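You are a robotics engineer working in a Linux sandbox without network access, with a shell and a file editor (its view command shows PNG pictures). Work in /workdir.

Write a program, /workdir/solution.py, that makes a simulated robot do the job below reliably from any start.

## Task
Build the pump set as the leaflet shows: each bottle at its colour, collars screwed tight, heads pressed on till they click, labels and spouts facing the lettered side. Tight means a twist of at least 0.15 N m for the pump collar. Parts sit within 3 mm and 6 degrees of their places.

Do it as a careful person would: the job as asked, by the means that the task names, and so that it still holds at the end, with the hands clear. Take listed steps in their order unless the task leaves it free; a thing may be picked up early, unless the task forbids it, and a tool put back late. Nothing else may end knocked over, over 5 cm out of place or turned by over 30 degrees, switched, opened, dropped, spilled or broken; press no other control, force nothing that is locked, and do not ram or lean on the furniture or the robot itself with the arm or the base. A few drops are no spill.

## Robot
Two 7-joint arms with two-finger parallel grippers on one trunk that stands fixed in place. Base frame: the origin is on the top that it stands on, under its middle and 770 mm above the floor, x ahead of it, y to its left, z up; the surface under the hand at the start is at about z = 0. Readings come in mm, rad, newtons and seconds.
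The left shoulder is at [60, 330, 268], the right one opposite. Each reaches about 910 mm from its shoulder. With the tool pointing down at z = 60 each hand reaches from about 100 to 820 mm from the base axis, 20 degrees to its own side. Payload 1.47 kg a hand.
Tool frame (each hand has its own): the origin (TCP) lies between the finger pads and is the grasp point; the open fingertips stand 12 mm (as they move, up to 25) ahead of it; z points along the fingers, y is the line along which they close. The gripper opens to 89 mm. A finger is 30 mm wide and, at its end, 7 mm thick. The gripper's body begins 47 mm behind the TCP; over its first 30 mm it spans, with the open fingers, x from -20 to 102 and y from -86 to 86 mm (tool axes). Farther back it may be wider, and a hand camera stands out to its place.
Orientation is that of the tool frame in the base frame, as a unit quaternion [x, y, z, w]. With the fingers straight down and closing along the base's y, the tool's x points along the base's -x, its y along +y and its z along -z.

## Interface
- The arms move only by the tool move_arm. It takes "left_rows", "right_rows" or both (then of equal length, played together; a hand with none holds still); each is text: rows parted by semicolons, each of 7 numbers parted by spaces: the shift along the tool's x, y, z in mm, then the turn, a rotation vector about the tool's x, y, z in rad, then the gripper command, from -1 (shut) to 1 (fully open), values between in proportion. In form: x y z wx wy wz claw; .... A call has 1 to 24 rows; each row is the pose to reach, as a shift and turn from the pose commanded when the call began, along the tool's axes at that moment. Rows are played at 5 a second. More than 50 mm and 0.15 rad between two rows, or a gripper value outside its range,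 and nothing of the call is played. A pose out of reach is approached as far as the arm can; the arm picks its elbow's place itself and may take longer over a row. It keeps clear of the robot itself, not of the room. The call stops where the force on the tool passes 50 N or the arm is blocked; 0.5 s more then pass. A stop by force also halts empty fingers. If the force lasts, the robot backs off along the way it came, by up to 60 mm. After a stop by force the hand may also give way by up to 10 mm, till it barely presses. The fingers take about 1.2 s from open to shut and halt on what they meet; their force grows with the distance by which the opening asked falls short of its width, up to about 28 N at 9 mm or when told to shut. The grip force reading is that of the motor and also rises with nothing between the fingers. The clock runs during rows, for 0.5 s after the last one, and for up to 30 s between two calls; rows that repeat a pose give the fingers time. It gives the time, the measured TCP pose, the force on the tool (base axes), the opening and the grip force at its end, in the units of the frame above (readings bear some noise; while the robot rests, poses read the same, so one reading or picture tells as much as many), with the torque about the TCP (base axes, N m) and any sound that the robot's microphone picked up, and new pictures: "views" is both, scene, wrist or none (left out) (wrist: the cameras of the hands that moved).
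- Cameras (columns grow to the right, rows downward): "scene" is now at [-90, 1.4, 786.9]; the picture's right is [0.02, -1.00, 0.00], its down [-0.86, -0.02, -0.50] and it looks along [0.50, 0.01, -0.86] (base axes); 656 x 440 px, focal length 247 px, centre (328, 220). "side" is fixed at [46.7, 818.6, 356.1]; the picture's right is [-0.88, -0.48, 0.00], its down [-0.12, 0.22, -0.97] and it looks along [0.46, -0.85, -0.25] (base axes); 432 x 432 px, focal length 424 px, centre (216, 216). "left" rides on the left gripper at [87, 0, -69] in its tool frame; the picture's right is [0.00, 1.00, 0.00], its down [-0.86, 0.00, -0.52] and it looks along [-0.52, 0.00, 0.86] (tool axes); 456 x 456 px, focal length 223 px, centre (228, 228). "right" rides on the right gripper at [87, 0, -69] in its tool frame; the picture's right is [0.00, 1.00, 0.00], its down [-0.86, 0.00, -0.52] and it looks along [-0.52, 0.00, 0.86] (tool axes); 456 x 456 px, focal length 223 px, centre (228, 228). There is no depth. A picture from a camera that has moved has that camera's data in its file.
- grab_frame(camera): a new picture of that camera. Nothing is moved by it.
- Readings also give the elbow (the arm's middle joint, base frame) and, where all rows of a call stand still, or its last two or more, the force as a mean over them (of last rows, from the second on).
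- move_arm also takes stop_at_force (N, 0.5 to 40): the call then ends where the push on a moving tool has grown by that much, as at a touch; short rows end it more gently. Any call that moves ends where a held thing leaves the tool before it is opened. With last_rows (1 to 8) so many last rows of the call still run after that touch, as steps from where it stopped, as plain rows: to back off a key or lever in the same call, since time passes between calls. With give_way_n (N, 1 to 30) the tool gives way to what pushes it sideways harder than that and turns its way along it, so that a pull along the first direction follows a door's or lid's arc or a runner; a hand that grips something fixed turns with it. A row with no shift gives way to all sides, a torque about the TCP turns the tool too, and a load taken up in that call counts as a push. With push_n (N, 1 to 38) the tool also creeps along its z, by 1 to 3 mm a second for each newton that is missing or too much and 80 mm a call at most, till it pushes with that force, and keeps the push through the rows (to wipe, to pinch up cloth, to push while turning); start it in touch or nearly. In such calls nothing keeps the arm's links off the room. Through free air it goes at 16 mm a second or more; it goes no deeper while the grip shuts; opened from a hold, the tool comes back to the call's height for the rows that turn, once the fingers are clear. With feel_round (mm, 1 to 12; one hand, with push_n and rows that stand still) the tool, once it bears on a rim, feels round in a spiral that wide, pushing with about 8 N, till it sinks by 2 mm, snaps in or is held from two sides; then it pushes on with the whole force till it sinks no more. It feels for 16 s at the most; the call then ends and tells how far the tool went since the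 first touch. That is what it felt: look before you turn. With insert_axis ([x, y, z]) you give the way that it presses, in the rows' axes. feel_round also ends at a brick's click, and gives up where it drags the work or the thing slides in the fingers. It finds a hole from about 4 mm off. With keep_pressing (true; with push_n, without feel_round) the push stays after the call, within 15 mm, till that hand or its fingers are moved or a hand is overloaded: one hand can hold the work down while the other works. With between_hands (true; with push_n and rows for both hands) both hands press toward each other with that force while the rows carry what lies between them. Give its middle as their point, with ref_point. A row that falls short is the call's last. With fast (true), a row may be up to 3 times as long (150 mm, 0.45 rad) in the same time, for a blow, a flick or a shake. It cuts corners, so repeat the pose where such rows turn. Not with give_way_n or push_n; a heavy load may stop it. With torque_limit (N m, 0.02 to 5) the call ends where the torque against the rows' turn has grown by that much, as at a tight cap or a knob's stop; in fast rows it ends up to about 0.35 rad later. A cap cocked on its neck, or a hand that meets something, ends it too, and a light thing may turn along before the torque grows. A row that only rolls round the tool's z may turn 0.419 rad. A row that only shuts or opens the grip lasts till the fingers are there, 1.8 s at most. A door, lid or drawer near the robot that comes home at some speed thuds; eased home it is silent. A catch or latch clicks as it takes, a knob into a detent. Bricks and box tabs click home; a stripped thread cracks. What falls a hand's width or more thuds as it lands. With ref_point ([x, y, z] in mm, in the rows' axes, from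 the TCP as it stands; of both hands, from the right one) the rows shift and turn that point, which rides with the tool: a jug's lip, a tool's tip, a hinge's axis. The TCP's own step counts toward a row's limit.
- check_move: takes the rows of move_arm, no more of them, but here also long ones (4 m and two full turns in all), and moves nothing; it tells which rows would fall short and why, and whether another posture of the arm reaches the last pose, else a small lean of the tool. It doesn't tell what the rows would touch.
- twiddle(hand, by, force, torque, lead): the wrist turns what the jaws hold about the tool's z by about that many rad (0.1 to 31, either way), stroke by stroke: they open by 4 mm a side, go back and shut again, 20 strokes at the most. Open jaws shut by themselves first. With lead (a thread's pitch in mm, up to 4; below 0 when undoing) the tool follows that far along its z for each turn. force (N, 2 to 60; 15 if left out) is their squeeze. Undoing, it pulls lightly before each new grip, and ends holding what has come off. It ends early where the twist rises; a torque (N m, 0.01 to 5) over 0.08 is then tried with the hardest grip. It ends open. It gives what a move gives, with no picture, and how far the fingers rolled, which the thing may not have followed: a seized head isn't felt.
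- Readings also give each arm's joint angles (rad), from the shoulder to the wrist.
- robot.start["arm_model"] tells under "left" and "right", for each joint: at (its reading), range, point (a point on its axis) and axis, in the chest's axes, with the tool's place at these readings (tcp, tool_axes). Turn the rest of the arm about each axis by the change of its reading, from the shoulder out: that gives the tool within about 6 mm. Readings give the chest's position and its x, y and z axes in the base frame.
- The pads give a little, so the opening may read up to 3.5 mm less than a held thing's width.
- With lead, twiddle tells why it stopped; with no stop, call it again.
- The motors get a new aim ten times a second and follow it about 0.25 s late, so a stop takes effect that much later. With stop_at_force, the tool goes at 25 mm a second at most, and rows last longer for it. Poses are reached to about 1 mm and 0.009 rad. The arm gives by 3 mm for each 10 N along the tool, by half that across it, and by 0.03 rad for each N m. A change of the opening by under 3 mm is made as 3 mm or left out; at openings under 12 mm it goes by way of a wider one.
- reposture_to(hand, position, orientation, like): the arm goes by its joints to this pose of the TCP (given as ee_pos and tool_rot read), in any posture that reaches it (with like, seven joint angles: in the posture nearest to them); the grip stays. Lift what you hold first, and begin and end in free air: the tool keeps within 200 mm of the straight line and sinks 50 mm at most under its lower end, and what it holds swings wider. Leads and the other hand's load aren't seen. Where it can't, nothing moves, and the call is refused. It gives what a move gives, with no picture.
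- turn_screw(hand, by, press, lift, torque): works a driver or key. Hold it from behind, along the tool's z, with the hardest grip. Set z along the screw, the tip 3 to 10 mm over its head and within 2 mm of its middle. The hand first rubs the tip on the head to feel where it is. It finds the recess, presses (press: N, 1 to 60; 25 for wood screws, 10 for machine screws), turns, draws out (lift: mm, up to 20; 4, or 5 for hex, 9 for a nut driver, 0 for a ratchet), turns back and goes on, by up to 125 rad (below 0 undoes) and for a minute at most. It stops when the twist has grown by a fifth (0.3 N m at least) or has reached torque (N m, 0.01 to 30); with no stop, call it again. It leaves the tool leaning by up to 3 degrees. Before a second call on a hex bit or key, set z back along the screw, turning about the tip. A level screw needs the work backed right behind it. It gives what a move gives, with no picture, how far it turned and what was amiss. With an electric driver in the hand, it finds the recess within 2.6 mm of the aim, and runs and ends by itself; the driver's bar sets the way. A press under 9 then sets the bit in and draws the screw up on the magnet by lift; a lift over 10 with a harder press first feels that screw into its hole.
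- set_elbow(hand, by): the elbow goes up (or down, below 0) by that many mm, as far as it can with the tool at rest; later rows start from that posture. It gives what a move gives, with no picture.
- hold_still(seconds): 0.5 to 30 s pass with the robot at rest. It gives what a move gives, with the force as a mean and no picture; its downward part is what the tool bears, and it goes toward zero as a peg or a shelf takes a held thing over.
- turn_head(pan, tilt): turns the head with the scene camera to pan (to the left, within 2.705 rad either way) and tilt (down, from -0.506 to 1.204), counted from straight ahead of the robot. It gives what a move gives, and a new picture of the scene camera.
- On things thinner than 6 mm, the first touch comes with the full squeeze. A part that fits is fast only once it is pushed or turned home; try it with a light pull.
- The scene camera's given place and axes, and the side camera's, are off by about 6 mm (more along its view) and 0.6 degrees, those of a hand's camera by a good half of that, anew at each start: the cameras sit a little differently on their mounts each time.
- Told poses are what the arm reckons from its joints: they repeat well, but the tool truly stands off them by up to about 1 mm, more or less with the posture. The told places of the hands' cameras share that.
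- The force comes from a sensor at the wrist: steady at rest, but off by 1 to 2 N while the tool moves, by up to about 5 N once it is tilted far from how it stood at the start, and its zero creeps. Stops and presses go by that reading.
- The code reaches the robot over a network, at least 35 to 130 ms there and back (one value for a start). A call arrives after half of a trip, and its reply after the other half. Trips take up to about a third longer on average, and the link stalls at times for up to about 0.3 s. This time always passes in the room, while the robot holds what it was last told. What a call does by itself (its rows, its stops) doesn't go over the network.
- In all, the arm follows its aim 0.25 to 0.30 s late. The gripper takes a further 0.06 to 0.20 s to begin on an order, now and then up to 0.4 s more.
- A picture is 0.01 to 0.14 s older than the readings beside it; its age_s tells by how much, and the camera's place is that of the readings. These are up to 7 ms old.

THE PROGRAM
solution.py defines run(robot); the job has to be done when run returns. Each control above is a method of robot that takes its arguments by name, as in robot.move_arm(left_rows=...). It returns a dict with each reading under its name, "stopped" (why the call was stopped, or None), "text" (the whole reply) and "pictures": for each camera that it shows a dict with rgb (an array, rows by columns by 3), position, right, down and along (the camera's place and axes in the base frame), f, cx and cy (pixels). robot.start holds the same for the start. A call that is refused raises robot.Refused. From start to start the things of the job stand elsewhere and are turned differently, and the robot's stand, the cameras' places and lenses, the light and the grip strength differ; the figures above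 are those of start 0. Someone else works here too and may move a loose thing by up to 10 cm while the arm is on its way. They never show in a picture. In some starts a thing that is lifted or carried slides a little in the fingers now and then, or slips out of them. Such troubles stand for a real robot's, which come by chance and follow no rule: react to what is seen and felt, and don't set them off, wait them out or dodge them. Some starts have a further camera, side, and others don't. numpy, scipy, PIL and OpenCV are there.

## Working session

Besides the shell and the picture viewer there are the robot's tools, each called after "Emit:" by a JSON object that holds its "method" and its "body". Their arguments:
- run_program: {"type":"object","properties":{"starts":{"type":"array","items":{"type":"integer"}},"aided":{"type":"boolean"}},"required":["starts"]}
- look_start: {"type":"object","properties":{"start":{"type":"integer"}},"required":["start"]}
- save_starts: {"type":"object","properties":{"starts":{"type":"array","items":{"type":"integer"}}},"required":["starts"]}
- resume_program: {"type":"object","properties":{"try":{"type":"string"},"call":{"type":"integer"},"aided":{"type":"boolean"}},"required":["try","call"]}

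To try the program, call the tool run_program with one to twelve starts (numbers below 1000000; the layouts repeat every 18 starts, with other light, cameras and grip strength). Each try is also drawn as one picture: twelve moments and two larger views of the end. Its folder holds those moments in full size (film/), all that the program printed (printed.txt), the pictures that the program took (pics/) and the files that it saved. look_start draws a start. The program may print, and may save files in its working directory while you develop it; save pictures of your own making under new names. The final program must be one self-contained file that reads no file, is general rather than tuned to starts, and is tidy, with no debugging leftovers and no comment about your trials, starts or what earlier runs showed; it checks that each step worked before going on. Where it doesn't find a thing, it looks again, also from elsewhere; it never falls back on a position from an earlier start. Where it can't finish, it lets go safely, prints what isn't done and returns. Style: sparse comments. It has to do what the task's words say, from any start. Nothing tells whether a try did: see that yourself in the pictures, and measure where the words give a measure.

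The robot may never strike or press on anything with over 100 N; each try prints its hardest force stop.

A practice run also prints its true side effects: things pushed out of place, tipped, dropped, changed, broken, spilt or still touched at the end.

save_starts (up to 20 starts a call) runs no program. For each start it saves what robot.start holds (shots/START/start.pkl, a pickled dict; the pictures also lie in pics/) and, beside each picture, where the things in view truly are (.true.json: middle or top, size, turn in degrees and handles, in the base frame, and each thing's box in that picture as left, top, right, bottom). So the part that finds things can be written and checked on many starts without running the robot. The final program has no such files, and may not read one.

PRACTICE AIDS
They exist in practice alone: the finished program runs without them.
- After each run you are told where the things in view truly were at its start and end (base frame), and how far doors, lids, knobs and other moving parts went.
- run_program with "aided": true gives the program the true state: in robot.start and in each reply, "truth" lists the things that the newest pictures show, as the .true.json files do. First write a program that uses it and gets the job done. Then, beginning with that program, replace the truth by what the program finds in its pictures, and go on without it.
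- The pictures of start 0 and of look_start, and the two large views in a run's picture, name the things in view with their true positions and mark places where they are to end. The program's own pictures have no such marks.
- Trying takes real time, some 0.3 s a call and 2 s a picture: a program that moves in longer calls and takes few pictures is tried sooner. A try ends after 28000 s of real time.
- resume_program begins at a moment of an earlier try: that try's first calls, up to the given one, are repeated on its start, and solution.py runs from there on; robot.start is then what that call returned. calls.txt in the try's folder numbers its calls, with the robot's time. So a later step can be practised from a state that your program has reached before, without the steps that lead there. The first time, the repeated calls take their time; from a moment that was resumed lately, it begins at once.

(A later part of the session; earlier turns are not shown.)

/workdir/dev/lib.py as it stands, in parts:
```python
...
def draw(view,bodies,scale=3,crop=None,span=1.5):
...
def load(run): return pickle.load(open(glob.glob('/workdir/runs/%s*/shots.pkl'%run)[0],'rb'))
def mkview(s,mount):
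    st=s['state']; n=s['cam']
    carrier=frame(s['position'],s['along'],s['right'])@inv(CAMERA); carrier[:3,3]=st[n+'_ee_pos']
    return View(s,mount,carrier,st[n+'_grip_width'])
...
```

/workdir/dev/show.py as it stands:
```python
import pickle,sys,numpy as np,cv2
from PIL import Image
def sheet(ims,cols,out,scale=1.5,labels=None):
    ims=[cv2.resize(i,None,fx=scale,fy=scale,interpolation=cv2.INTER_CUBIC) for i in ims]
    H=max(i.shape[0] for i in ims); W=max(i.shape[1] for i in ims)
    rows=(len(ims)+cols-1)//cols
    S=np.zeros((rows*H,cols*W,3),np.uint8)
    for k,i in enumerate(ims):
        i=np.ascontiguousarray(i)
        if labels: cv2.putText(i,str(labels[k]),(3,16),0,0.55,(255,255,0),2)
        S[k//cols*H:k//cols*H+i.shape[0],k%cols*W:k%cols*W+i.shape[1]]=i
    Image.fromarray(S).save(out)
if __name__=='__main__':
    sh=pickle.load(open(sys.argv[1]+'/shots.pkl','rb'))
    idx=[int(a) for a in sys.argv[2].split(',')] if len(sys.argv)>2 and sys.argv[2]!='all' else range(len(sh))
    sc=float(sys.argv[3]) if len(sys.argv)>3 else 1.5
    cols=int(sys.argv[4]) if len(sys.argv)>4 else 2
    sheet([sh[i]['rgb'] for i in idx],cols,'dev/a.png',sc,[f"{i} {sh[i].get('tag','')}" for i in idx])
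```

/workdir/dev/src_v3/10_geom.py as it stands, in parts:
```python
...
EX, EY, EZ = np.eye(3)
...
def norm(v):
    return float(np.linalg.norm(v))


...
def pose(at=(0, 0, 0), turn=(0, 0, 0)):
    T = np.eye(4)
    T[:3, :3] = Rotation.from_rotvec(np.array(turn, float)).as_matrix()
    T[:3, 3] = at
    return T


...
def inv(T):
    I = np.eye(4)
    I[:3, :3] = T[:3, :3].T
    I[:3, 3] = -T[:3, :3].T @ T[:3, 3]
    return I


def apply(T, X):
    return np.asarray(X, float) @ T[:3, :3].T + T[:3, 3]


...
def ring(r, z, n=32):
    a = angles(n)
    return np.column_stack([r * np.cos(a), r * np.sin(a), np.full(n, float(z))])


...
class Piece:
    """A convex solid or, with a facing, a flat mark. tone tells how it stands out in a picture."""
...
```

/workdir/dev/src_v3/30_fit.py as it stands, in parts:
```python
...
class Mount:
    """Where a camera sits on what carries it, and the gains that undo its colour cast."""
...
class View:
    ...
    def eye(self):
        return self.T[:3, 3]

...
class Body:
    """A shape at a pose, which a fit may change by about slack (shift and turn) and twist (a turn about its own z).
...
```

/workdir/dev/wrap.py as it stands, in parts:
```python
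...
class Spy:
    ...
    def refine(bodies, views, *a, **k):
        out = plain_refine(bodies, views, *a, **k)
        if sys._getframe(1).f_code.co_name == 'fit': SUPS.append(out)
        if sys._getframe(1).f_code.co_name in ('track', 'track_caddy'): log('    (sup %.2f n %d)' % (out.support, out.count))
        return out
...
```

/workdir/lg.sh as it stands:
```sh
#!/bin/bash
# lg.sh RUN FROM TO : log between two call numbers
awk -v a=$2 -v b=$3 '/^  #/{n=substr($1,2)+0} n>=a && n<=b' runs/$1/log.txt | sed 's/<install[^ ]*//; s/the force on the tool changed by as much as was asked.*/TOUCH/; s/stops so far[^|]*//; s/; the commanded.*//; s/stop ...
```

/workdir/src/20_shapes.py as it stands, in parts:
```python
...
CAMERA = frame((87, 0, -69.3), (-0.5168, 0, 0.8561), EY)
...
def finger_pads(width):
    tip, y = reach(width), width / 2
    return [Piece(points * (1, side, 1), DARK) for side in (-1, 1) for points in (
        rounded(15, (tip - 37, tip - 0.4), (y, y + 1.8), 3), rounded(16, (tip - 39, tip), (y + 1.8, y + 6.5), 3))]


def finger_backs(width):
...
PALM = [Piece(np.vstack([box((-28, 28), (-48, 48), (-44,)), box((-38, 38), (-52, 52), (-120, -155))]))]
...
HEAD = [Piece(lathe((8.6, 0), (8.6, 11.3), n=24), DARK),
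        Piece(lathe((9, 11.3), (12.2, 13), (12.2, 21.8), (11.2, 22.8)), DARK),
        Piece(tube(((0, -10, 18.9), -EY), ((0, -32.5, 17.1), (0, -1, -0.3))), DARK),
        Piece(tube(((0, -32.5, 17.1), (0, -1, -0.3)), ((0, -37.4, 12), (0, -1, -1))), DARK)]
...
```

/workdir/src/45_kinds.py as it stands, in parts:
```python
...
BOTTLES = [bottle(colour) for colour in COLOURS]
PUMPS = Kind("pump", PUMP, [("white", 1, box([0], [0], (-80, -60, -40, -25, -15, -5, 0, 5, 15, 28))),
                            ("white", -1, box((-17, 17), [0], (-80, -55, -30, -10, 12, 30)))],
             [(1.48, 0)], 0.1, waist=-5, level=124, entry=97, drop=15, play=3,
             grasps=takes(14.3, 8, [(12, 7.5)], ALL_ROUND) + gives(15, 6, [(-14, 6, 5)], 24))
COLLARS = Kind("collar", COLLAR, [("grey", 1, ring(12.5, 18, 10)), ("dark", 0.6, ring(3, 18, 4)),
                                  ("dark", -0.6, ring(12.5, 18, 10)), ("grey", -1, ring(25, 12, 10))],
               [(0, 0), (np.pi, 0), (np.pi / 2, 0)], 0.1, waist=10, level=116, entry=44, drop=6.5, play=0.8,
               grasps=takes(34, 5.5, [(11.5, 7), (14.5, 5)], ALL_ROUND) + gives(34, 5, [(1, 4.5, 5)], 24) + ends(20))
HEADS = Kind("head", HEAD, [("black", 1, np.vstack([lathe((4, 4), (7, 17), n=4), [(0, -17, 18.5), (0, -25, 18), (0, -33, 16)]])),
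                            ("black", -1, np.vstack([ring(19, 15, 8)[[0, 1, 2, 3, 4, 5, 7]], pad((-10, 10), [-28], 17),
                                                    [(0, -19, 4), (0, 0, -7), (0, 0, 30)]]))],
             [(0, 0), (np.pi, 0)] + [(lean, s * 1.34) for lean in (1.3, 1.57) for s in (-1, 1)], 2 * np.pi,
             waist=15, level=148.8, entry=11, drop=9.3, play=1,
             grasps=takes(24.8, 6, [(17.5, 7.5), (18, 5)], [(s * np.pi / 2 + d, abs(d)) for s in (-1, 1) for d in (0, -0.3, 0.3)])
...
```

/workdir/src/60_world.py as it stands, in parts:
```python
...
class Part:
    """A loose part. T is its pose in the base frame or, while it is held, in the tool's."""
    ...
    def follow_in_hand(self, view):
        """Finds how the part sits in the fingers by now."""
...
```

```bash
cd /workdir; ./lg.sh 032_start60 455 604 190 | grep -v "shot\|repo\|lower<insert.*w23.9 F\[-*[0-2], -*[0-2], -*[0-3]\]\|caddy\|first\|on_seat collar" | head -60; python3 - <<'EOF'
import pickle
S=pickle.load(open('/workdir/runs/032_start60/shots.pkl','rb'))
for i,s in enumerate(S):
    if 400<s['call']<606: print(i,s['call'],s['tag'][:20],end=' | ')
EOF
```

```text
!! Setback ("the head didn't go in",) insert
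  #458 [737.9] r mv travel<go<insert p[370.0, -61.8, 230.8] w23.9 F[-1, 0, -1]  
 load head slid [0.5 0.5 0.6] [-0.6 -0.  -2.5] [362.  -65.2 208.1] err [-1.  -1.2  0.1] yaw -65.0/-65.0 tilt 1.5/3.0
  #461 [742.3] r mv reach<insert p[370.8, -59.7, 202.6] w23.9 F[0, 0, -1] {'stop': 8} 
 load head slid [-0.5 -3.2  5.4] [-2.3  0.4 -3.4] [355.7 -66.1 184.6] err [-4.3 -1.1  5.6] yaw -66.4/-65.0 tilt 1.5/1.0
  #463 [744.8] r mv reach<insert p[373.9, -59.6, 198.1] w23.9 F[0, 0, -1] {'stop': 8} 
 load head slid [-0.4 -3.6  5.6] [-2.9  0.4 -3.7] [359.2 -66.1 180. ] err [-4.8 -1.1  6. ] yaw -65.9/-65.0 tilt 0.4/3.0
  #465 [747.4] r mv reach<insert p[374.1, -59.4, 197.8] w23.9 F[0, 0, -1] {'stop': 8} 
!! Setback ("the head didn't go in",) insert
  #504 [793.9] r mv travel<go<insert p[372.0, -61.4, 229.3] w23.9 F[-1, 0, -1]  
 load head slid [-0.1 -2.9  3.7] [-3.4  0.5 -3.7] [360.3 -65.6 210.1] err [-3.7 -1.6  4.1] yaw -65.2/-64.0 tilt 0.4/4.0
  #507 [798.2] r mv reach<insert p[371.6, -59.1, 199.6] w23.9 F[0, 0, -1] {'stop': 8} 
 load head slid [-0.  -2.6  4. ] [-2.8  0.3 -3.6] [358.4 -65.5 179.6] err [-3.6 -1.5  3.6] yaw -65.8/-64.0 tilt 0.8/4.0
  #509 [800.7] r mv reach<insert p[373.1, -59.6, 199.3] w23.9 F[0, 0, -1] {'stop': 8} 
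!! Setback ("the head didn't go in",) insert
  #548 [847.2] r mv travel<go<put_down<insert p[369.7, -60.4, 231.1] w23.9 F[-1, 0, -1]  
  #550 [851.8] r mv put_down<insert p[200.6, -91.1, 71.5] w23.9 F[-1, 0, 1]  
  #551 [854.3] r mv put_down<insert p[200.7, -91.3, 34.9] w23.9 F[-1, 0, 2] {'stop': 3} stopped in row 9 (right hand): TOUCH
  #552 [855.5] r mv grip<let_go<put_down<insert<instal p[200.7, -91.3, 34.8] w36.9 F[0, 0, 0]  
  #553 [857.1] r mv let_go<put_down<insert p[200.2, -88.8, 80.1] w36.9 F[0, 0, 0]  
!! Setback ("the head can't be brought to its place as it is held",) insert
  #554 [858.7] r mv travel<go<peek<circle<examine<fetc p[199.7, -88.8, 226.6] w36.9 F[-1, 0, 0]  
  #556 [863.1] r mv peek<circle<examine<fetch p[200.2, -90.3, 110.8] w36.9 F[-1, 0, 0]  
  #558 [864.6] r mv travel<go<peek<circle<examine<fetc p[200.6, -90.3, 226.1] w36.9 F[0, 0, 0]  
  #560 [868.4] r mv peek<circle<examine<fetch p[200.7, -90.0, 111.3] w36.9 F[0, 0, 0]  
  #562 [869.9] r mv travel<go<peek<circle<examine<fetc p[200.2, -90.0, 225.9] w36.9 F[-1, 0, 0]  
  #564 [873.7] r mv peek<circle<examine<fetch p[200.0, -90.3, 112.2] w36.9 F[0, 0, 1]  
 examined head [201.4 -91.8  -1. ] yaw -164.0 tilt 0.0
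 plan head ('left', np.float64(0.9), 'to put it in its place', 'lean 0', array([ 1.25, -0.08, -0.  ,  2.12, -0.  ,  1.11, -0.04]))
  #566 [877.8] r mv travel<park<go<pick<fetch p[200.3, -89.9, 226.4] w36.9 F[-1, 0, 0]  
 track head [197.8 -78.6  10.4] err [-0.2  0.4 -0.6] yaw -163.9/-164.0 tilt 0.0/0.0
  #572 [887.2] l mv reach<pick<fetch p[201.2, -92.1, 79.4] w36.3 F[0, 0, 0]  
 track head [197.9 -78.9  10.3] err [-0.1  0.1 -0.7] yaw -163.9/-164.0 tilt 0.0/0.0
  #574 [888.3] l mv take<pick<fetch p[201.6, -92.2, 61.9] w36.3 F[0, 1, 0]  
  #575 [890.1] l mv take<pick<fetch p[201.5, -92.6, 34.3] w36.3 F[0, 1, 0] {'stop': 6} 
  #576 [891.5] l mv grip<take<pick<fetch p[201.6, -92.7, 34.4] w24.8 F[0, 0, 1]  
  #577 [892.7] l mv pick<fetch p[201.6, -92.2, 53.7] w24.8 F[0, 0, 0]  
  #578 [894.5] l mv travel<go<insert p[201.7, -91.9, 235.6] w24.8 F[0, 0, 0]  
 load head slid [-0.  -0.4  0.2] [ 0.5  0.  -0.5] [358.7 -66.7 211.2] err [ 0.7  0.3 -0.8] yaw -66.2/-66.0 tilt 0.8/0.0
  #581 [899.5] l mv reach<insert p[373.3, -59.4, 202.7] w24.8 F[0, 1, 0] {'stop': 8} 
 load head slid [-0.  -0.4  0.2] [ 0.5  0.  -0.5] [360.1 -65.4 179.2] err [ 0.1  0.6 -0.8] yaw -65.7/-66.0 tilt 0.1/1.0
  #583 [901.1] l mv reach<insert p[373.4, -59.6, 202.9] w24.8 F[0, 1, 0] {'stop': 8} 
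  #584 [903.0] l mv lower<insert p[373.1, -60.1, 182.1] w24.8 F[0, 0, 2] {'stop': 4} stopped in row 5 (left hand): TOUCH
  #585 [904.5] l mv insert p[373.3, -60.8, 177.5] w24.8 F[0, 1, 4] {'stop': 26} 
   OFF by [ 0.2 -0.7  2.5]
  #586 [905.3] l mv insert p[373.6, -60.4, 177.1] w24.8 F[0, 0, 1]  
  #587 [906.5] l mv grip<let_go<insert p[373.6, -60.4, 177.0] w36.3 F[0, 0, 0]  heard: thud
  #588 [908.1] l mv let_go<insert p[373.5, -60.5, 222.4] w36.3 F[0, 0, 0]  
  #589 [909.5] l mv press_head<insert p[372.4, -60.4, 220.7] w0.0 F[0, 0, 0]  
  #590 [913.7] l mv press_head<insert p[372.5, -59.8, 184.5] w0.0 F[0, 0, 0] {'stop': 32} 
  #591 [914.5] l mv press_head<insert p[372.4, -60.2, 220.2] w0.0 F[0, 1, 0]  
  #592 [916.2] l mv grip<press_head<insert p[372.7, -60.0, 220.3] w40.0 F[0, 1, 0]  
 on_seat head 2 sup 0.20 n 61 off [0. 0. 0.] [372.7 -73.9 159.5] err [ 43.7 -75.9  -1.5] yaw 0.9/-65.0 tilt 0.2/0.0
  #594 [917.9] l mv travel<go<peek<circle<check_seat<i p[372.5, -59.9, 226.3] w40.0 F[0, 0, 0]  
  #597 [923.6] l mv peek<circle<check_seat<insert<inst p[372.1, -59.8, 260.0] w40.0 F[0, 0, 0]  
  #600 [927.3] l mv peek<circle<check_seat<insert<inst p[372.5, -60.8, 259.4] w40.0 F[0, 0, 0]  
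  #603 [931.0] l mv peek<circle<check_seat<insert<inst p[372.3, -60.4, 259.7] w40.0 F[0, 0, 0]  
 on_seat head 2 sup 0.19 n 278 off [ 1.  -1.1 -0.6] [358.4 -64.4 159.1] err [ 29.4 -66.4  -1.9] yaw -77.9/-65.0 tilt 0.6/0.0
!! Surprise ("the head isn't in its place",) check_seat<insert
86 401 pick<fetch<install | 87 403 pick<fetch<install | 88 413 check_load<insert<in | 89 415 check_load<insert<in | 90 417 check_load<insert<in | 91 460 check_load<insert<in | 92 462 check_load<insert<in | 93 464 check_load<insert<in | 94 506 check_load<insert<in | 95 508 check_load<insert<in | 96 557 peek<circle<examine< | 97 561 peek<circle<examine< | 98 565 peek<circle<examine< | 99 571 pick<fetch<install | 100 573 pick<fetch<install | 101 580 check_load<insert<in | 102 582 check_load<insert<in | 103 593 insert<install | 104 598 peek<circle<check_se | 105 601 peek<circle<check_se | 106 604 peek<circle<check_se | 
```

```bash
cd /workdir/dev; cat > s1.py <<'EOF'
from lib import *
S=pickle.load(open('/workdir/runs/032_start60/shots.pkl','rb'))
ims=[]
for i in (88,89,91,92,95,101,102,103):
    s=S[i]; im=s['rgb'][150:370,118:338]; ims.append(cv2.resize(im,None,fx=1.6,fy=1.6,interpolation=cv2.INTER_CUBIC))
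    print(i,[(t['name'][:11],t['centre'],t['yaw'],t['tilt']) for t in s['truth'] if ('orange' in t['name'] or 'collar' in t['name'] or 'tube' in t['name'] or 'head' in t['name']) and t['centre'][1]<-30])
sheet(ims,4,'a.png',1)
EOF
python3 s1.py; cd ..; ./lg.sh 032_start60 319 339 190 | grep -v "shot\|repo" | tail -14
```

```text
88 [('orange pump', [372.0, -61.0, 68.0], -64.0, 0), ('dip tube pu', [373.0, -60.0, 93.0], 176.0, 0), ('pump collar', [372.0, -61.0, 120.0], -78.0, 0), ('pump head', [359.0, -65.0, 212.0], -68.0, 1)]
89 [('orange pump', [372.0, -61.0, 68.0], -64.0, 0), ('dip tube pu', [373.0, -60.0, 93.0], 176.0, 0), ('pump collar', [372.0, -61.0, 120.0], -78.0, 0), ('pump head', [360.0, -66.0, 178.0], -65.0, 2)]
91 [('orange pump', [376.0, -58.0, 110.0], -65.0, 0), ('dip tube pu', [376.0, -58.0, 134.0], 175.0, 0), ('pump collar', [375.0, -58.0, 161.0], -79.0, 0), ('pump head', [363.0, -64.0, 208.0], -65.0, 3)]
92 [('orange pump', [372.0, -59.0, 81.0], -66.0, 1), ('dip tube pu', [372.0, -60.0, 106.0], 175.0, 1), ('pump collar', [372.0, -59.0, 133.0], -79.0, 1), ('pump head', [360.0, -65.0, 179.0], -65.0, 1)]
95 [('orange pump', [373.0, -59.0, 78.0], -66.0, 2), ('dip tube pu', [373.0, -59.0, 103.0], 175.0, 2), ('pump collar', [374.0, -58.0, 129.0], -79.0, 2), ('pump head', [362.0, -64.0, 176.0], -64.0, 4)]
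101 [('orange pump', [334.0, -59.0, 96.0], -84.0, 0), ('dip tube pu', [334.0, -59.0, 121.0], 157.0, 0), ('pump collar', [334.0, -59.0, 148.0], -97.0, 0), ('pump head', [358.0, -67.0, 212.0], -66.0, 0)]
102 [('orange pump', [334.0, -59.0, 96.0], -84.0, 0), ('dip tube pu', [334.0, -59.0, 121.0], 157.0, 0), ('pump collar', [334.0, -59.0, 148.0], -97.0, 0), ('pump head', [360.0, -66.0, 180.0], -66.0, 1)]
103 [('orange pump', [334.0, -59.0, 96.0], -84.0, 0), ('dip tube pu', [334.0, -59.0, 121.0], 157.0, 0), ('pump collar', [334.0, -59.0, 148.0], -97.0, 0), ('pump head', [382.0, -50.0, 30.0], 114.0, 74)]
  #329 [545.0] r mv grip<tighten p[371.7, -60.2, 144.0] w45.0 F[0, -1, 0]  
  #330 [548.2] r mv roll<tighten p[372.0, -60.1, 142.2] w45.0 F[0, 0, 0]  
  #331 [549.6] r mv grip<tighten p[372.1, -60.1, 142.2] w33.5 F[0, 0, 0]  
  #332 [554.5] r mv roll<tighten p[371.9, -59.8, 139.7] w33.5 F[-1, -1, 3] {'push_n': 4, 'torque_limit': 0.18} 
  #333 [555.7] r mv grip<tighten p[371.9, -59.9, 138.6] w45.0 F[0, -1, 0]  
  #334 [558.9] r mv roll<tighten p[372.0, -59.7, 138.4] w45.0 F[0, -1, 0]  
  #335 [560.1] r mv grip<tighten p[372.0, -59.6, 138.4] w33.5 F[0, -1, 0]  
  #336 [564.2] r mv roll<tighten p[371.6, -60.0, 135.8] w33.5 F[0, -1, 1] {'push_n': 4, 'torque_limit': 0.18} stopped in row 18 (right hand): the torque grew by the amount asked
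  #337 [576.9] r twid tighten p[371.6, -59.8, 135.7] w49.9 F[0, 0, 0] {'by': 4, 'torque': 0.25, 'lead': 3} fingers rolled: 0.175 | strokes: 2 | stopped: the twist at the wrist rose to the to
  #338 [578.5] r mv tighten p[371.4, -59.8, 181.0] w49.9 F[0, -1, 0]  
 on_seat collar 2 sup 0.80 n 111 off [1.4 0.1 1.8] [372.5 -60.7 121.1] err [0.5 0.3 1.1] yaw -65.0/-78.0 tilt 0.1/0.0
== call 339 t 578 cpu 45 install ['head', 0]
 examined head [ 218.4 -383.9    6.4] yaw 31.2 tilt 0.0
 plan head ('right', np.float64(2.3), 'to put it in its place', 'lean 0', array([-1.3 , -0.7 ,  0.55,  2.54, -2.78, -1.25,  0.04]))
```

View /workdir/dev/a.png

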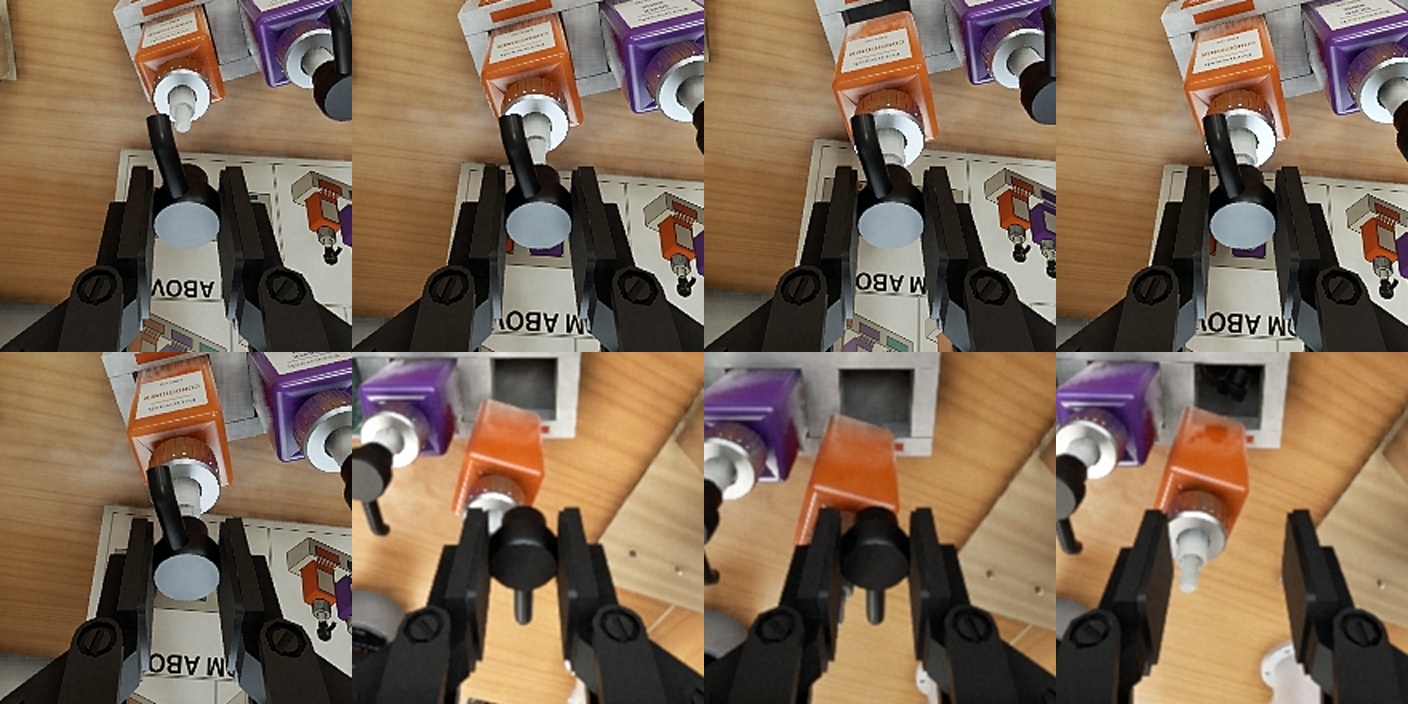

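```bash
cd /workdir/dev; cat h2.py; cat mkloads2.py; grep -h "^ load head" ../runs/02[34]*/log.txt ../runs/032*/log.txt | sed 's/.*err \[//; s/\].*//' | awk '{h=sqrt($1*$1+$2*$2); z=$3<0?-$3:$3; n++; if(h>1.5)a++; if(h>2.2)b++; if(z>2)c++} END{print n,a,b,c}'; for k in pump collar "[a-z]* bottle"; do grep -h "^ load $k" ../runs/02[34]*/log.txt ../runs/032*/log.txt | sed 's/.*err \[//; s/\].*//' | awk '{h=sqrt($1*$1+$2*$2); z=$3<0?-$3:$3; n++; if(h>1.5)a++; if(h>2.2)b++; if(z>2)c++} END{print n,a,b,c}'; done
```

```text
from lib import *
import copy
cases=[c for c in pickle.load(open('loads2.pkl','rb')) if c['kind']=='head']
half=int(sys.argv[1]); rng=np.random.default_rng(half)
for c in cases[half::2]:
    mt=Mount(CAMERA); mt.T=c['mount']; v=mkview(c['shot'],mt); line=''
    g0=HEADS.grasps[c['grasp']]
    for e in (0,0.1,-0.2,0.35,-0.6,1.5,3.1):
        g=copy.copy(g0); g.T=spin(-e)@g0.T
        p=Part(HEADS,inv(g.T),[],True); p.grasp=g; t=time.time(); p.follow_in_hand(v)
        line+=' %5.1f/%4.0f'%(norm(apply(p.T,c['mid'])-c['true']),np.degrees(heading(inv(c['T'])@p.T)))
    print(c['run'][:3],c['run'][9:],c['call'],g0.use[3:7],line,'%.1fs'%(time.time()-t),flush=True)
from lib import *
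import re
KINDS={k.name:k for k in BOTTLES+[PUMPS,COLLARS,HEADS]}
cases=[]
for run in sorted(glob.glob('/workdir/runs/0[12][379]_*/snaps.pkl')):
    run=run[:-10]
    if not pickle.load(open(run+'/snaps.pkl','rb')): continue
    S=pickle.load(open(run+'/shots.pkl','rb')); SN=pickle.load(open(run+'/snaps.pkl','rb')); mounts={n:a['mount'] for n,a in SN[max(SN)]['arms'].items()}
    for l in open(run+'/log.txt'):
        m=re.match(r'  #(\d+) shot (\d+)',l)
        if m: last=int(m[2])
        m=re.match(r' load (.*) slid \[(.*?)\] \[(.*?)\] \[(.*?)\] err \[(.*?)\] yaw ([-\d.]+)/[-\d.]+ tilt ([-\d.]+)',l)
        if not m: continue
        kind=KINDS[m[1]]; t,r,c,e=[np.array(m[i].split(),float) for i in (2,3,4,5)]; s=S[last]; n=s['cam']; st=s['state']
        tool=pose(st[n+'_ee_pos'],Rotation.from_quat(st[n+'_tool_rot']).as_rotvec())
        mid=(kind.points.min(0)+kind.points.max(0))/2
        def d(g):
            T=tool@inv(g.T)@pose(t,np.radians(r))
            return norm(apply(T,mid)-c)+abs(np.degrees(wrap(heading(T)-np.radians(float(m[6])))))+abs(np.degrees(tilt(T))-float(m[7]))+abs(g.width-st[n+'_grip_width'])*.1
        gi=min(range(len(kind.grasps)),key=lambda i:d(kind.grasps[i])); g=kind.grasps[gi]
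        cases.append(dict(run=run.split('/')[-1],call=s['call'],shot={k:v for k,v in s.items() if k!='truth'},kind=kind.name,grasp=gi,T=inv(g.T)@pose(t,np.radians(r)),true=apply(inv(tool),c-e),mid=mid,mount=mounts[n],d=d(g)))
print(len(cases),np.percentile([c['d'] for c in cases],(50,90,100)))
pickle.dump(cases,open('loads2.pkl','wb'))
88 16 11 8
104 9 2 2
80 3  2
144 24 7 4
```

```bash
cd /workdir/dev; sed -i "s#glob.glob('/workdir/runs/0\[12\]\[379\]_\*/snaps.pkl')#glob.glob('/workdir/runs/0[12][379]_*/snaps.pkl')+glob.glob('/workdir/runs/024_*/snaps.pkl')+glob.glob('/workdir/runs/03[2-9]_*/snaps.pkl')#" mkloads2.py; export OMP_NUM_THREADS=1 OPENBLAS_NUM_THREADS=1; python3 mkloads2.py; cat > h3.py <<'EOF'
from lib import *
KINDS={k.name:k for k in BOTTLES+[PUMPS,COLLARS,HEADS]}
cases=pickle.load(open('loads2.pkl','rb'))
for i,c in enumerate(cases):
    g=KINDS[c['kind']].grasps[c['grasp']]
    e=apply(c['T'],c['mid'])-c['true']; nom=c['true']-apply(inv(g.T),c['mid'])
    if norm(e)>2.2 or norm(nom)>2.5: print(i,c['run'][:3],c['run'][9:],c['call'],c['kind'][:6],g.use[3:7],'d%.0f'%c['d'],'est-true',e.round(1),'true-nominal',nom.round(1))
EOF
python3 h3.py
```

```text
630 [0.15507615 0.22762854 0.30890459]
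4 017 0 135 orange pass d0 est-true [-0.2  0.8  2.3] true-nominal [-0.2 -0.8 -2. ]
65 019 0 125 orange pass d0 est-true [-0.1  1.1  3.6] true-nominal [ 0.4 -0.5 -1.5]
66 019 0 129 orange pass d0 est-true [-0.6  0.9  3.5] true-nominal [ 1.  -0.4 -1.4]
67 019 0 139 orange put  d0 est-true [ 1.6  0.9 -0.2] true-nominal [ 0.7 -2.1  3.1]
68 019 0 141 orange put  d0 est-true [ 1.6  1.4 -1.2] true-nominal [ 1.2 -2.6  3.9]
71 019 0 181 pump put  d0 est-true [-1.3  0.6  4.1] true-nominal [-0.5 -0.2  0.5]
72 019 0 183 pump put  d0 est-true [-5.8  0.8  7.1] true-nominal [-0.  -0.7  0.4]
73 019 0 185 pump put  d0 est-true [-5.2  1.   7.7] true-nominal [-0.4 -0.8 -0. ]
74 019 0 192 pump put  d0 est-true [-4.  -1.   6.2] true-nominal [ 0.3  0.9 -0.3]
75 019 0 194 pump put  d0 est-true [-3.9 -0.1  5.7] true-nominal [ 0.4  0.2 -0.2]
78 019 0 230 collar put  d0 est-true [-1.3  0.4  1.1] true-nominal [ 1.6 -0.3 -2.5]
79 019 0 232 collar put  d0 est-true [-0.5 -0.   0.9] true-nominal [ 1.4  0.1 -2.7]
92 019 0 455 head put  d0 est-true [-1.6 -0.8  1.6] true-nominal [-0.3 -1.   0.7]
93 019 0 457 head put  d0 est-true [-2.   0.2  0.9] true-nominal [ 0.3 -2.4  1.4]
110 019 13 199 pump put  d0 est-true [ 5.8 -0.2 -2.1] true-nominal [0.6 0.1 0.7]
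111 019 13 201 pump put  d0 est-true [ 2.  -0.1 -1.6] true-nominal [ 1.5  0.2 -0.3]
112 019 13 211 pump put  d0 est-true [ 2.5  0.1 -2.3] true-nominal [ 0.9 -0.2  0.1]
113 019 13 213 pump put  d0 est-true [ 2.4  0.4 -2.8] true-nominal [ 1.1 -0.4 -0. ]
114 019 13 215 pump put  d0 est-true [ 2.4  0.3 -3. ] true-nominal [ 1.1 -0.4 -0.1]
115 019 13 217 pump put  d0 est-true [ 2.5  0.3 -3.3] true-nominal [ 1.  -0.3 -0.1]
116 019 13 225 pump put  d0 est-true [ 1.7 -0.1 -3.5] true-nominal [ 1.4 -0.  -0. ]
117 019 13 227 pump put  d0 est-true [ 2.   0.3 -4.1] true-nominal [ 1.1 -0.5  0.7]
118 019 13 229 pump put  d0 est-true [ 1.9 -0.  -3.6] true-nominal [ 1.2 -0.2  0.3]
119 019 13 231 pump put  d0 est-true [ 1.8 -0.1 -3.6] true-nominal [ 1.2 -0.2  0.3]
120 019 13 239 pump put  d0 est-true [ 2.1 -0.3 -2.8] true-nominal [ 1.2  0.1 -0. ]
121 019 13 241 pump put  d0 est-true [ 2.4 -0.3 -3. ] true-nominal [0.9 0.1 0.1]
122 019 13 243 pump put  d0 est-true [ 2.4 -0.3 -2.9] true-nominal [ 1.1  0.2 -0. ]
123 019 13 245 pump put  d0 est-true [ 2.4 -0.5 -3. ] true-nominal [ 1.1  0.2 -0. ]
124 019 13 253 pump put  d0 est-true [ 1.6  0.3 -3.7] true-nominal [ 1.4 -0.6  0.5]
125 019 13 255 pump put  d0 est-true [ 1.6  0.1 -3.6] true-nominal [ 1.3 -0.3  0.5]
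126 019 13 257 pump put  d0 est-true [ 1.4 -0.6 -2.8] true-nominal [ 1.5  0.4 -0.2]
127 019 13 259 pump put  d0 est-true [ 1.3 -0.6 -2.6] true-nominal [ 1.5  0.4 -0.3]
128 019 13 267 pump put  d0 est-true [ 1.7  0.  -2.5] true-nominal [ 1.5 -0.3 -0.1]
129 019 13 269 pump put  d0 est-true [ 1.7  0.2 -2.5] true-nominal [ 1.5 -0.4 -0.3]
130 019 13 271 pump put  d0 est-true [ 1.8  0.  -2.5] true-nominal [ 1.5 -0.3 -0.2]
131 019 13 273 pump put  d0 est-true [ 1.8  0.1 -2.5] true-nominal [ 1.5 -0.3 -0.2]
138 019 2 91 purple put  d0 est-true [ 0.7  0.6 -0.6] true-nominal [ 1.  -0.3  7.2]
139 019 2 93 purple put  d0 est-true [ 0.9  0.7 -0.9] true-nominal [ 0.3 -0.5  7.9]
143 019 2 153 pump put  d0 est-true [-3.9  1.1  4.7] true-nominal [ 0.5 -0.9  1.4]
144 019 2 155 pump put  d0 est-true [-4.2  0.3  4.9] true-nominal [ 0.7 -0.1  1.3]
166 019 2 556 head put  d0 est-true [-0.5  0.2  1.6] true-nominal [ 0.5 -0.2 -2.6]
178 019 4 172 pump put  d0 est-true [-0.2  0.4 -2.8] true-nominal [ 1.5 -0.5  0.7]
179 019 4 174 pump put  d0 est-true [-0.7 -0.1 -2.5] true-nominal [ 2.1 -0.1  0.3]
190 019 4 439 head pass d0 est-true [-0.8 -0.6  0.7] true-nominal [1.1 1.1 3.3]
191 019 4 443 head pass d0 est-true [-0.6 -0.6  0.7] true-nominal [1.1 1.1 3.2]
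192 019 4 453 head put  d0 est-true [-0.9  0.6  0.6] true-nominal [ 0.6 -2.5  0. ]
220 019 9 419 head pass d0 est-true [-1.7 -1.4 -0.5] true-nominal [1.8 1.5 0.8]
221 019 9 423 head pass d0 est-true [-7.4 -0.7  5.2] true-nominal [1.7 1.1 1.4]
222 019 9 433 head put  d0 est-true [-0.   1.3  0.6] true-nominal [ 0.2 -2.8  8.6]
223 019 9 435 head put  d0 est-true [ 0.2  0.7 -0.1] true-nominal [-0.  -2.3  9.2]
224 019 9 442 head put  d0 est-true [0.1 1.  1. ] true-nominal [-0.1 -2.5  8. ]
225 019 9 444 head put  d0 est-true [-0.2  0.7  0.4] true-nominal [ 0.2 -2.1  8.6]
236 023 43 179 pump put  d0 est-true [-0.8  0.1  2.1] true-nominal [-1.5  0.1  0.4]
249 023 43 467 head pass d0 est-true [-1.4  0.   2.6] true-nominal [-0.  -0.1 -0.7]
250 023 43 482 head put  d0 est-true [-0.7  0.4  0.3] true-nominal [ 1.8 -0.4  2.1]
251 023 43 484 head put  d0 est-true [-1.1 -0.2 -0.3] true-nominal [1.9 0.4 3.3]
252 023 43 510 head put  d0 est-true [-1.6  0.9  1.6] true-nominal [ 1.4 -0.7 -2.5]
253 023 43 512 head put  d0 est-true [-1.8  0.8  1.4] true-nominal [ 1.7 -0.7 -2.4]
254 023 44 68 teal b put  d0 est-true [ 0.  -0.2 -0.8] true-nominal [-0.1  0.   4.1]
255 023 44 70 teal b put  d0 est-true [-0.1 -0.8 -0.7] true-nominal [0.3 0.7 3.9]
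256 023 44 103 purple put  d0 est-true [ 1.5  0.3 -0.8] true-nominal [-1.  -0.4  5.6]
257 023 44 105 purple put  d0 est-true [ 0.8 -0.1 -0.4] true-nominal [-0.2  0.1  5.2]
258 023 44 126 orange put  d0 est-true [ 0.5  0.2 -0.9] true-nominal [ 0.8 -0.3  6.9]
259 023 44 128 orange put  d0 est-true [ 0.5 -0.4 -1. ] true-nominal [0.9 0.3 7.1]
262 023 44 170 pump put  d0 est-true [-1.2 -0.4  1.8] true-nominal [0.1 0.3 0.2]
266 023 44 208 collar put  d0 est-true [-0.7 -0.6  1.1] true-nominal [ 0.4  0.5 -4.9]
267 023 44 210 collar put  d0 est-true [-0.8 -0.5  0.8] true-nominal [ 0.7  0.4 -4.8]
274 023 44 381 head put  d0 est-true [-2.3  0.5  1.2] true-nominal [ 2.  -4.3 -0.8]
275 023 44 383 head put  d0 est-true [-1.8  0.1  1.8] true-nominal [ 1.4 -3.9 -1.3]
276 023 44 405 head put  d0 est-true [-1.1  0.9  1.7] true-nominal [ 0.2 -0.8 -0.1]
284 023 47 134 pump put  d0 est-true [ 2.  -0.7  1. ] true-nominal [-2.4  0.9  0.8]
290 023 47 191 collar put  d0 est-true [-0.4 -2.1  2.4] true-nominal [ 0.9  2.1 -0.8]
295 023 47 383 collar put  d0 est-true [-0.7 -0.4  2.1] true-nominal [ 0.1  0.4 -1.4]
296 023 47 425 head put  d0 est-true [-0.5 -0.6  2.4] true-nominal [ 0.1  0.6 -2.7]
298 023 47 452 head put  d0 est-true [0.3 0.5 0.4] true-nominal [ 0.2 -3.8 -0.4]
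299 023 47 454 head put  d0 est-true [ 1.1 -0.1  0.9] true-nominal [-0.5 -3.2 -0.9]
301 023 47 533 head put  d0 est-true [0.1 2.6 1.1] true-nominal [-0.9 -2.1 -1. ]
302 023 47 535 head put  d0 est-true [0.7 3.3 1.1] true-nominal [-1.6 -2.3 -0.9]
303 023 48 69 teal b put  d0 est-true [ 1.9 -0.9 -1.8] true-nominal [-0.7  0.7  0.3]
308 023 48 114 orange put  d0 est-true [ 2.2 -0.4 -0.7] true-nominal [-1.5  0.4  0.1]
333 023 52 124 orange put  d0 est-true [ 0.9  0.5 -2.1] true-nominal [ 0.3 -0.5  1.6]
357 023 53 131 orange pass d0 est-true [ 0.1 -0.4 -3.4] true-nominal [0.9 0.4 3.5]
374 023 53 393 head put  d0 est-true [-0.8 -0.7  0.4] true-nominal [ 0.5 -2.1 -2. ]
375 023 53 395 head put  d0 est-true [-0.2 -0.4  0.1] true-nominal [-0.2 -3.  -1.2]
380 024 57 87 purple put  d0 est-true [  1.6   0.5 -12.6] true-nominal [ 0.2 -0.3 20.4]
381 024 57 89 purple put  d0 est-true [ 1.   2.  -0.8] true-nominal [ 0.6 -1.3 20.3]
382 024 57 91 purple put  d0 est-true [ 1.   1.3 -0.2] true-nominal [ 0.5 -0.8 20. ]
386 024 57 155 teal b put  d0 est-true [  0.3   0.5 -42.5] true-nominal [ 0.8 -1.  38.5]
398 024 60 169 purple put  d0 est-true [  0.3  -0.4 -41.2] true-nominal [ 0.2  0.3 36.2]
399 024 60 217 purple put  d0 est-true [ 1.3  0.  -0. ] true-nominal [-0.5  0.2  4.9]
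400 024 60 219 purple put  d0 est-true [ 0.9 -0.3 -0.8] true-nominal [-0.2  0.1  6. ]
419 024 64 224 pump put  d0 est-true [-0.2 -0.5  0.9] true-nominal [-1.2  0.9 -2.3]
423 024 64 258 pump put  d0 est-true [-0.2 -0.1  0.9] true-nominal [-3.4  0.  -2.3]
424 024 67 80 teal b put  d0 est-true [ 1.  -0.3 -1.1] true-nominal [-0.1  0.2 20.6]
425 024 67 82 teal b put  d0 est-true [-0.2 -0.4 -0.4] true-nominal [ 0.3  0.5 20.6]
426 024 67 103 purple put  d0 est-true [ 1.9 -0.8 -1.1] true-nominal [-0.2  0.7 -0.4]
427 024 68 67 teal b put  d0 est-true [14.8  2.5 -7.7] true-nominal [-14.5  -1.   19.3]
428 024 68 69 teal b put  d0 est-true [ 0.9  0.8 -0.4] true-nominal [-14.4  -1.3  19.8]
429 024 68 71 teal b put  d0 est-true [ 0.4 -0.6  0.6] true-nominal [-14.4  -0.5  19.5]
433 024 68 153 orange pass d0 est-true [ 0.5 -0.4 -2.2] true-nominal [ 0.5 -0.3 -2.4]
465 024 69 168 teal b put  d0 est-true [ 0.3  0.3 -0.2] true-nominal [ 0.2 -0.5  4.9]
466 024 69 170 teal b put  d0 est-true [ 0.5  0.2 -0.3] true-nominal [ 0.4 -0.5  4.5]
467 024 69 243 pump put  d0 est-true [  35.2   34.5 -256.8] true-nominal [-35.2 -34.5 256.8]
473 024 69 345 pump put  d0 est-true [-2.4  1.2  1.9] true-nominal [ 1.7 -1.1  0.2]
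481 032 60 74 teal b put  d0 est-true [ 0.3 -0.8  1.5] true-nominal [ 1.2  0.7 -2.7]
485 032 60 134 orange put  d0 est-true [ 0.7 -0.6  0.2] true-nominal [ 0.7  0.1 -2.6]
501 032 60 387 head put  d0 est-true [ 0.4 -0.5 -0.8] true-nominal [ 1.1 -3.  -1.6]
502 032 60 389 head put  d0 est-true [ 0.5 -0.3 -0. ] true-nominal [ 0.8 -3.1 -2.2]
504 032 60 415 head put  d0 est-true [ 2.5 -0.2 -4.8] true-nominal [-0.6  0.5  0.2]
505 032 60 417 head put  d0 est-true [ 2.8 -0.  -4.1] true-nominal [-0.9  0.4 -0.4]
507 032 60 462 head put  d0 est-true [ 4.3 -0.3 -5.6] true-nominal [-1.3  0.7 -0.3]
508 032 60 464 head put  d0 est-true [ 4.6 -0.1 -6.1] true-nominal [-1.4  0.4 -0.2]
509 032 60 506 head put  d0 est-true [ 3.7 -0.8 -4.3] true-nominal [-1.4  1.  -0.3]
510 032 60 508 head put  d0 est-true [ 3.6 -0.8 -3.9] true-nominal [-1.5  1.  -0.8]
517 032 75 122 orange put  d0 est-true [ 1.2 -0.2 -0.3] true-nominal [1.  0.1 6.7]
518 032 75 124 orange put  d0 est-true [ 1.2 -0.5 -0.4] true-nominal [1.2 0.4 6.8]
533 032 75 439 head put  d0 est-true [ 0.4 -0.4 -0.1] true-nominal [-1.7 -3.2 -1.2]
534 032 75 441 head put  d0 est-true [ 0.4  0.1 -0.6] true-nominal [-1.5 -3.7 -1. ]
536 032 75 528 head put  d0 est-true [ 0.3 -0.9 -0.2] true-nominal [-0.3  4.3  0.4]
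537 032 75 530 head put  d0 est-true [1.2 0.1 0.6] true-nominal [-1.   3.4 -0.7]
542 032 78 122 orange pass d0 est-true [ 0.8 -0.4 -2.9] true-nominal [1.  0.  0.3]
551 032 78 219 collar put  d0 est-true [-0.3 -0.5  0.1] true-nominal [ 0.2  0.3 -2.7]
552 032 78 221 collar put  d0 est-true [-0.7  0.3  0.3] true-nominal [ 0.7 -0.4 -2.9]
559 032 78 440 head put  d0 est-true [ 0.5  0.  -0.2] true-nominal [ 1.  -1.2 -2.1]
560 032 78 442 head put  d0 est-true [-0.3  0.4 -0.3] true-nominal [ 1.7 -1.6 -1.9]
562 032 78 469 head put  d0 est-true [ 3.3 -0.3 -5.6] true-nominal [ 0.   0.8 -0.4]
580 032 82 256 collar put  d0 est-true [ 2.4 -0.4 -0.7] true-nominal [-1.4  0.3  0.1]
590 032 85 74 teal b put  d0 est-true [ 0.1 -0.8  0.6] true-nominal [ 1.6  0.2 -2.4]
593 032 85 99 purple put  d0 est-true [ 0.5 -1.2 -0.2] true-nominal [ 1.8  0.7 -2. ]
603 032 87 73 teal b put  d0 est-true [ 1.2 -0.3 -0.2] true-nominal [ 1.1  0.1 16. ]
604 032 87 75 teal b put  d0 est-true [ 0.9  0.2 -0.5] true-nominal [ 0.5 -0.4 17. ]
606 032 87 116 purple put  d0 est-true [ 1.3  0.1 -0.6] true-nominal [-0.3 -0.2  5.2]
607 032 87 118 purple put  d0 est-true [ 1.4  0.3 -0.3] true-nominal [-0.4 -0.4  5. ]
608 032 87 144 orange put  d0 est-true [ 1.   0.5 -1.3] true-nominal [-0.7 -0.3  5.7]
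609 032 87 146 orange put  d0 est-true [ 0.8  0.3 -0.5] true-nominal [-0.8 -0.1  8.5]
610 032 87 148 orange put  d0 est-true [ 1.1  0.5 -1. ] true-nominal [-1.2 -0.4  9. ]
619 032 87 266 collar put  d0 est-true [-0.6  0.6  1.8] true-nominal [ 0.6 -0.5 -4.6]
620 032 87 268 collar put  d0 est-true [-0.8  0.5  1.1] true-nominal [ 1.5 -0.5 -4.5]
```

```bash
cd /workdir/dev; export OMP_NUM_THREADS=1 OPENBLAS_NUM_THREADS=1; cat > h4.py <<'EOF'
from lib import *
KINDS={k.name:k for k in BOTTLES+[PUMPS,COLLARS,HEADS]}
cases=pickle.load(open('loads2.pkl','rb')); ims=[]
for i in map(int,sys.argv[1].split(',')):
    c=cases[i]; kind=KINDS[c['kind']]; g=kind.grasps[c['grasp']]
    mt=Mount(CAMERA); mt.T=c['mount']; v=mkview(c['shot'],mt)
    screens=[(finger_pads(v.width)+finger_backs(v.width)+PALM,np.eye(4))]
    for T in (c['T'],pose(c['true']-apply(c['T'],c['mid']))@c['T']):
        b=Body(kind.pieces,T,(0.7,0.2,1,0.006,0.03,0.006),g.pinch,True,screens,0.06).refine([v],(3,2,1,0))
        print(i,'%.2f'%b.support,b.count,(apply(b.T,c['mid'])-c['true']).round(1))
        ims.append(draw(v,[b],4,crop=110))
sheet(ims,4,'a.png',0.8)
EOF
python3 h4.py 504,507,562,249
```

```text
504 0.80 80 [ 2.5 -0.2 -4.6]
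504 0.71 75 [-0.3 -0.3 -0.4]
507 0.85 79 [ 4.2 -0.3 -5.5]
507 0.71 75 [ 0.2 -0.3  0.4]
562 0.83 83 [ 3.3 -0.3 -5.6]
562 0.72 80 [-0.1 -0.3 -0.1]
249 0.89 64 [-1.1  0.1  2.3]
249 0.77 66 [0.2 0.  0.9]
```

View /workdir/dev/a.png

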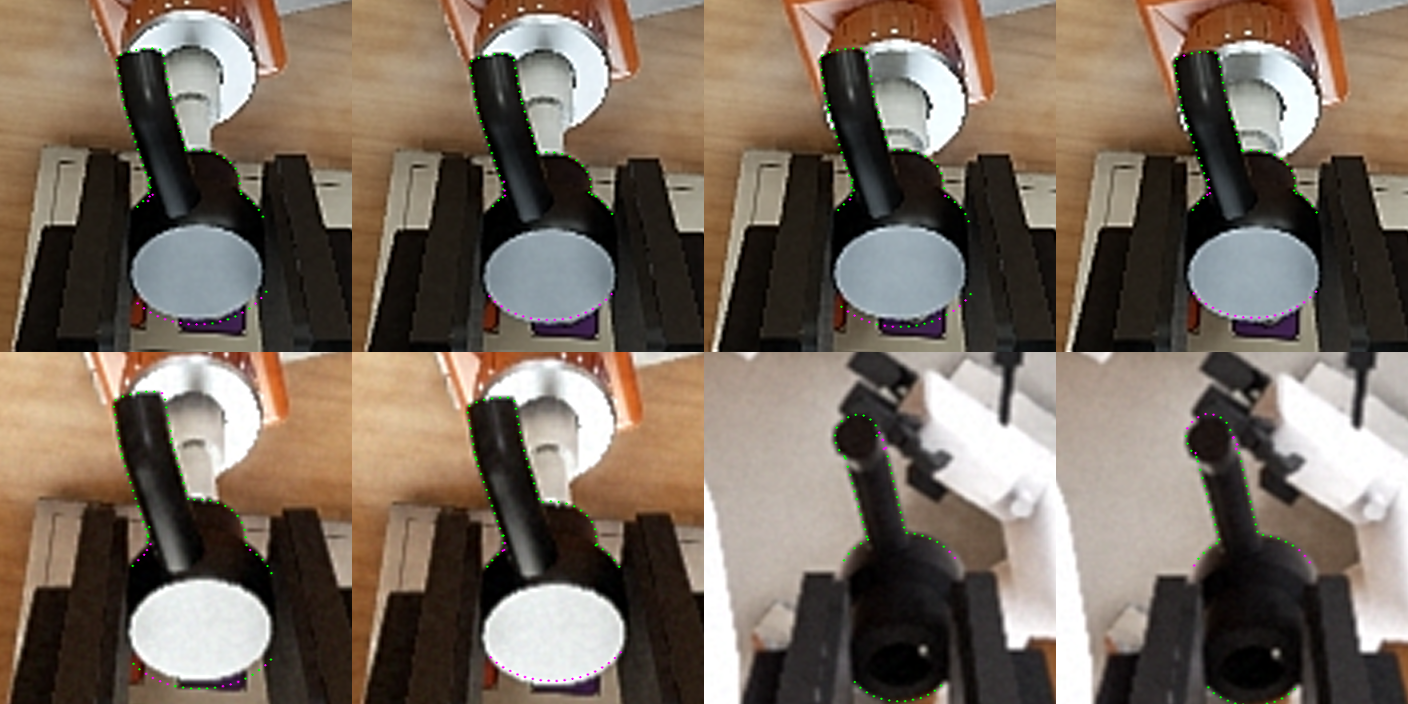

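```bash
cd /workdir/dev; export OMP_NUM_THREADS=1 OPENBLAS_NUM_THREADS=1; cat > h5.py <<'EOF'
from lib import *
KINDS={k.name:k for k in BOTTLES+[PUMPS,COLLARS,HEADS]}
cases=pickle.load(open('loads2.pkl','rb'))
DISC=Piece(ring(11.2,22.8),None,EZ)
VAR={'old':HEAD,'disc':HEAD+[DISC],'cap':[HEAD[0],Piece(HEAD[1].points)]+HEAD[2:],'both':[HEAD[0],Piece(HEAD[1].points)]+HEAD[2:]+[DISC]}
for name in sys.argv[1].split(','):
    HEADS.pieces=VAR[name]; E=[]; bad=[]
    for i,c in enumerate(cases):
        if c['kind']!='head' or c['run'][:3]=='017': continue
        g=HEADS.grasps[c['grasp']]; mt=Mount(CAMERA); mt.T=c['mount']; v=mkview(c['shot'],mt)
        p=Part(HEADS,inv(g.T),[],True); p.grasp=g; p.follow_in_hand(v)
        e=apply(p.T,c['mid'])-c['true']; E.append(e)
        if norm(e)>2.4: bad.append('%d%s'%(i,e.round(1)))
    E=np.array(E); print(name,len(E),E.mean(0).round(2),E.std(0).round(2),np.percentile(np.linalg.norm(E,axis=1),(50,90,100)).round(1),' '.join(bad),flush=True)
EOF
(timeout 570 python3 h5.py old,disc > o1.txt &  timeout 570 python3 h5.py cap,both > o2.txt; wait); cat o1.txt o2.txt
```

```text
old 124 [-0.22 -0.09  0.33] [1.17 0.56 1.31] [1.1 2.1 8.7] 93[-0.1  1.9 -1.4] 220[-5.3 -0.6  4.5] 221[-6.9 -0.4  5.4] 249[-1.5  0.1  2.8] 252[-1.6  0.8  1.6] 253[-1.8  0.8  1.4] 296[-0.4 -0.7  2.5] 506[ 2.  -1.  -1.3] 508[ 3.1 -0.  -4.2] 509[ 2.9 -0.7 -3.1] 510[ 1.9 -0.6 -1.5] 562[ 3.7 -0.3 -6.2]
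disc 124 [-0.07 -0.12  0.1 ] [1.26 0.54 1.22] [1.1 2.7 8.7] 88[ 1.7 -1.4 -1.9] 89[ 1.5 -1.5 -1.4] 188[ 0.5 -1.2 -2. ] 218[-2.2  0.6  1.3] 219[-2.2  0.4  1.6] 220[-5.3 -0.6  4.5] 221[-6.9 -0.4  5.4] 249[-1.5  0.1  2.8] 272[-2.2 -0.1  3.1] 273[-2.8 -0.1  2.2] 274[-2.2  0.5  1. ] 277[-2.2  0.3  2.3] 452[-1.8  0.   2. ] 453[-2.  -0.4  2.4] 455[-1.7 -0.2  1.8] 510[ 2.3 -0.8 -1.4] 537[ 2.4  0.  -1. ] 629[ 2.7 -0.5 -2.5]
cap 124 [-0.2  -0.07  0.26] [0.75 0.55 0.84] [1.1 2.  3.1] 249[-1.5  0.1  2.8] 252[-1.6  0.8  1.6] 253[-1.8  0.8  1.5] 273[-2.3 -0.1  1.8] 296[-0.4 -0.7  2.5]
both 124 [-0.03 -0.12  0.04] [0.9  0.55 0.95] [1.1 2.3 3.7] 89[ 1.5 -1.5 -1.4] 249[-1.5  0.1  2.8] 272[-1.7 -0.1  2.5] 273[-2.2 -0.1  1.7] 274[-2.2  0.5  1. ] 275[-1.9  0.1  1.8] 452[-2.   0.   2.2] 453[-2.2 -0.4  2.5] 537[ 2.7  0.  -1.3] 623[ 1.2  0.1 -2.2] 629[ 2.7 -0.5 -2.5]
```

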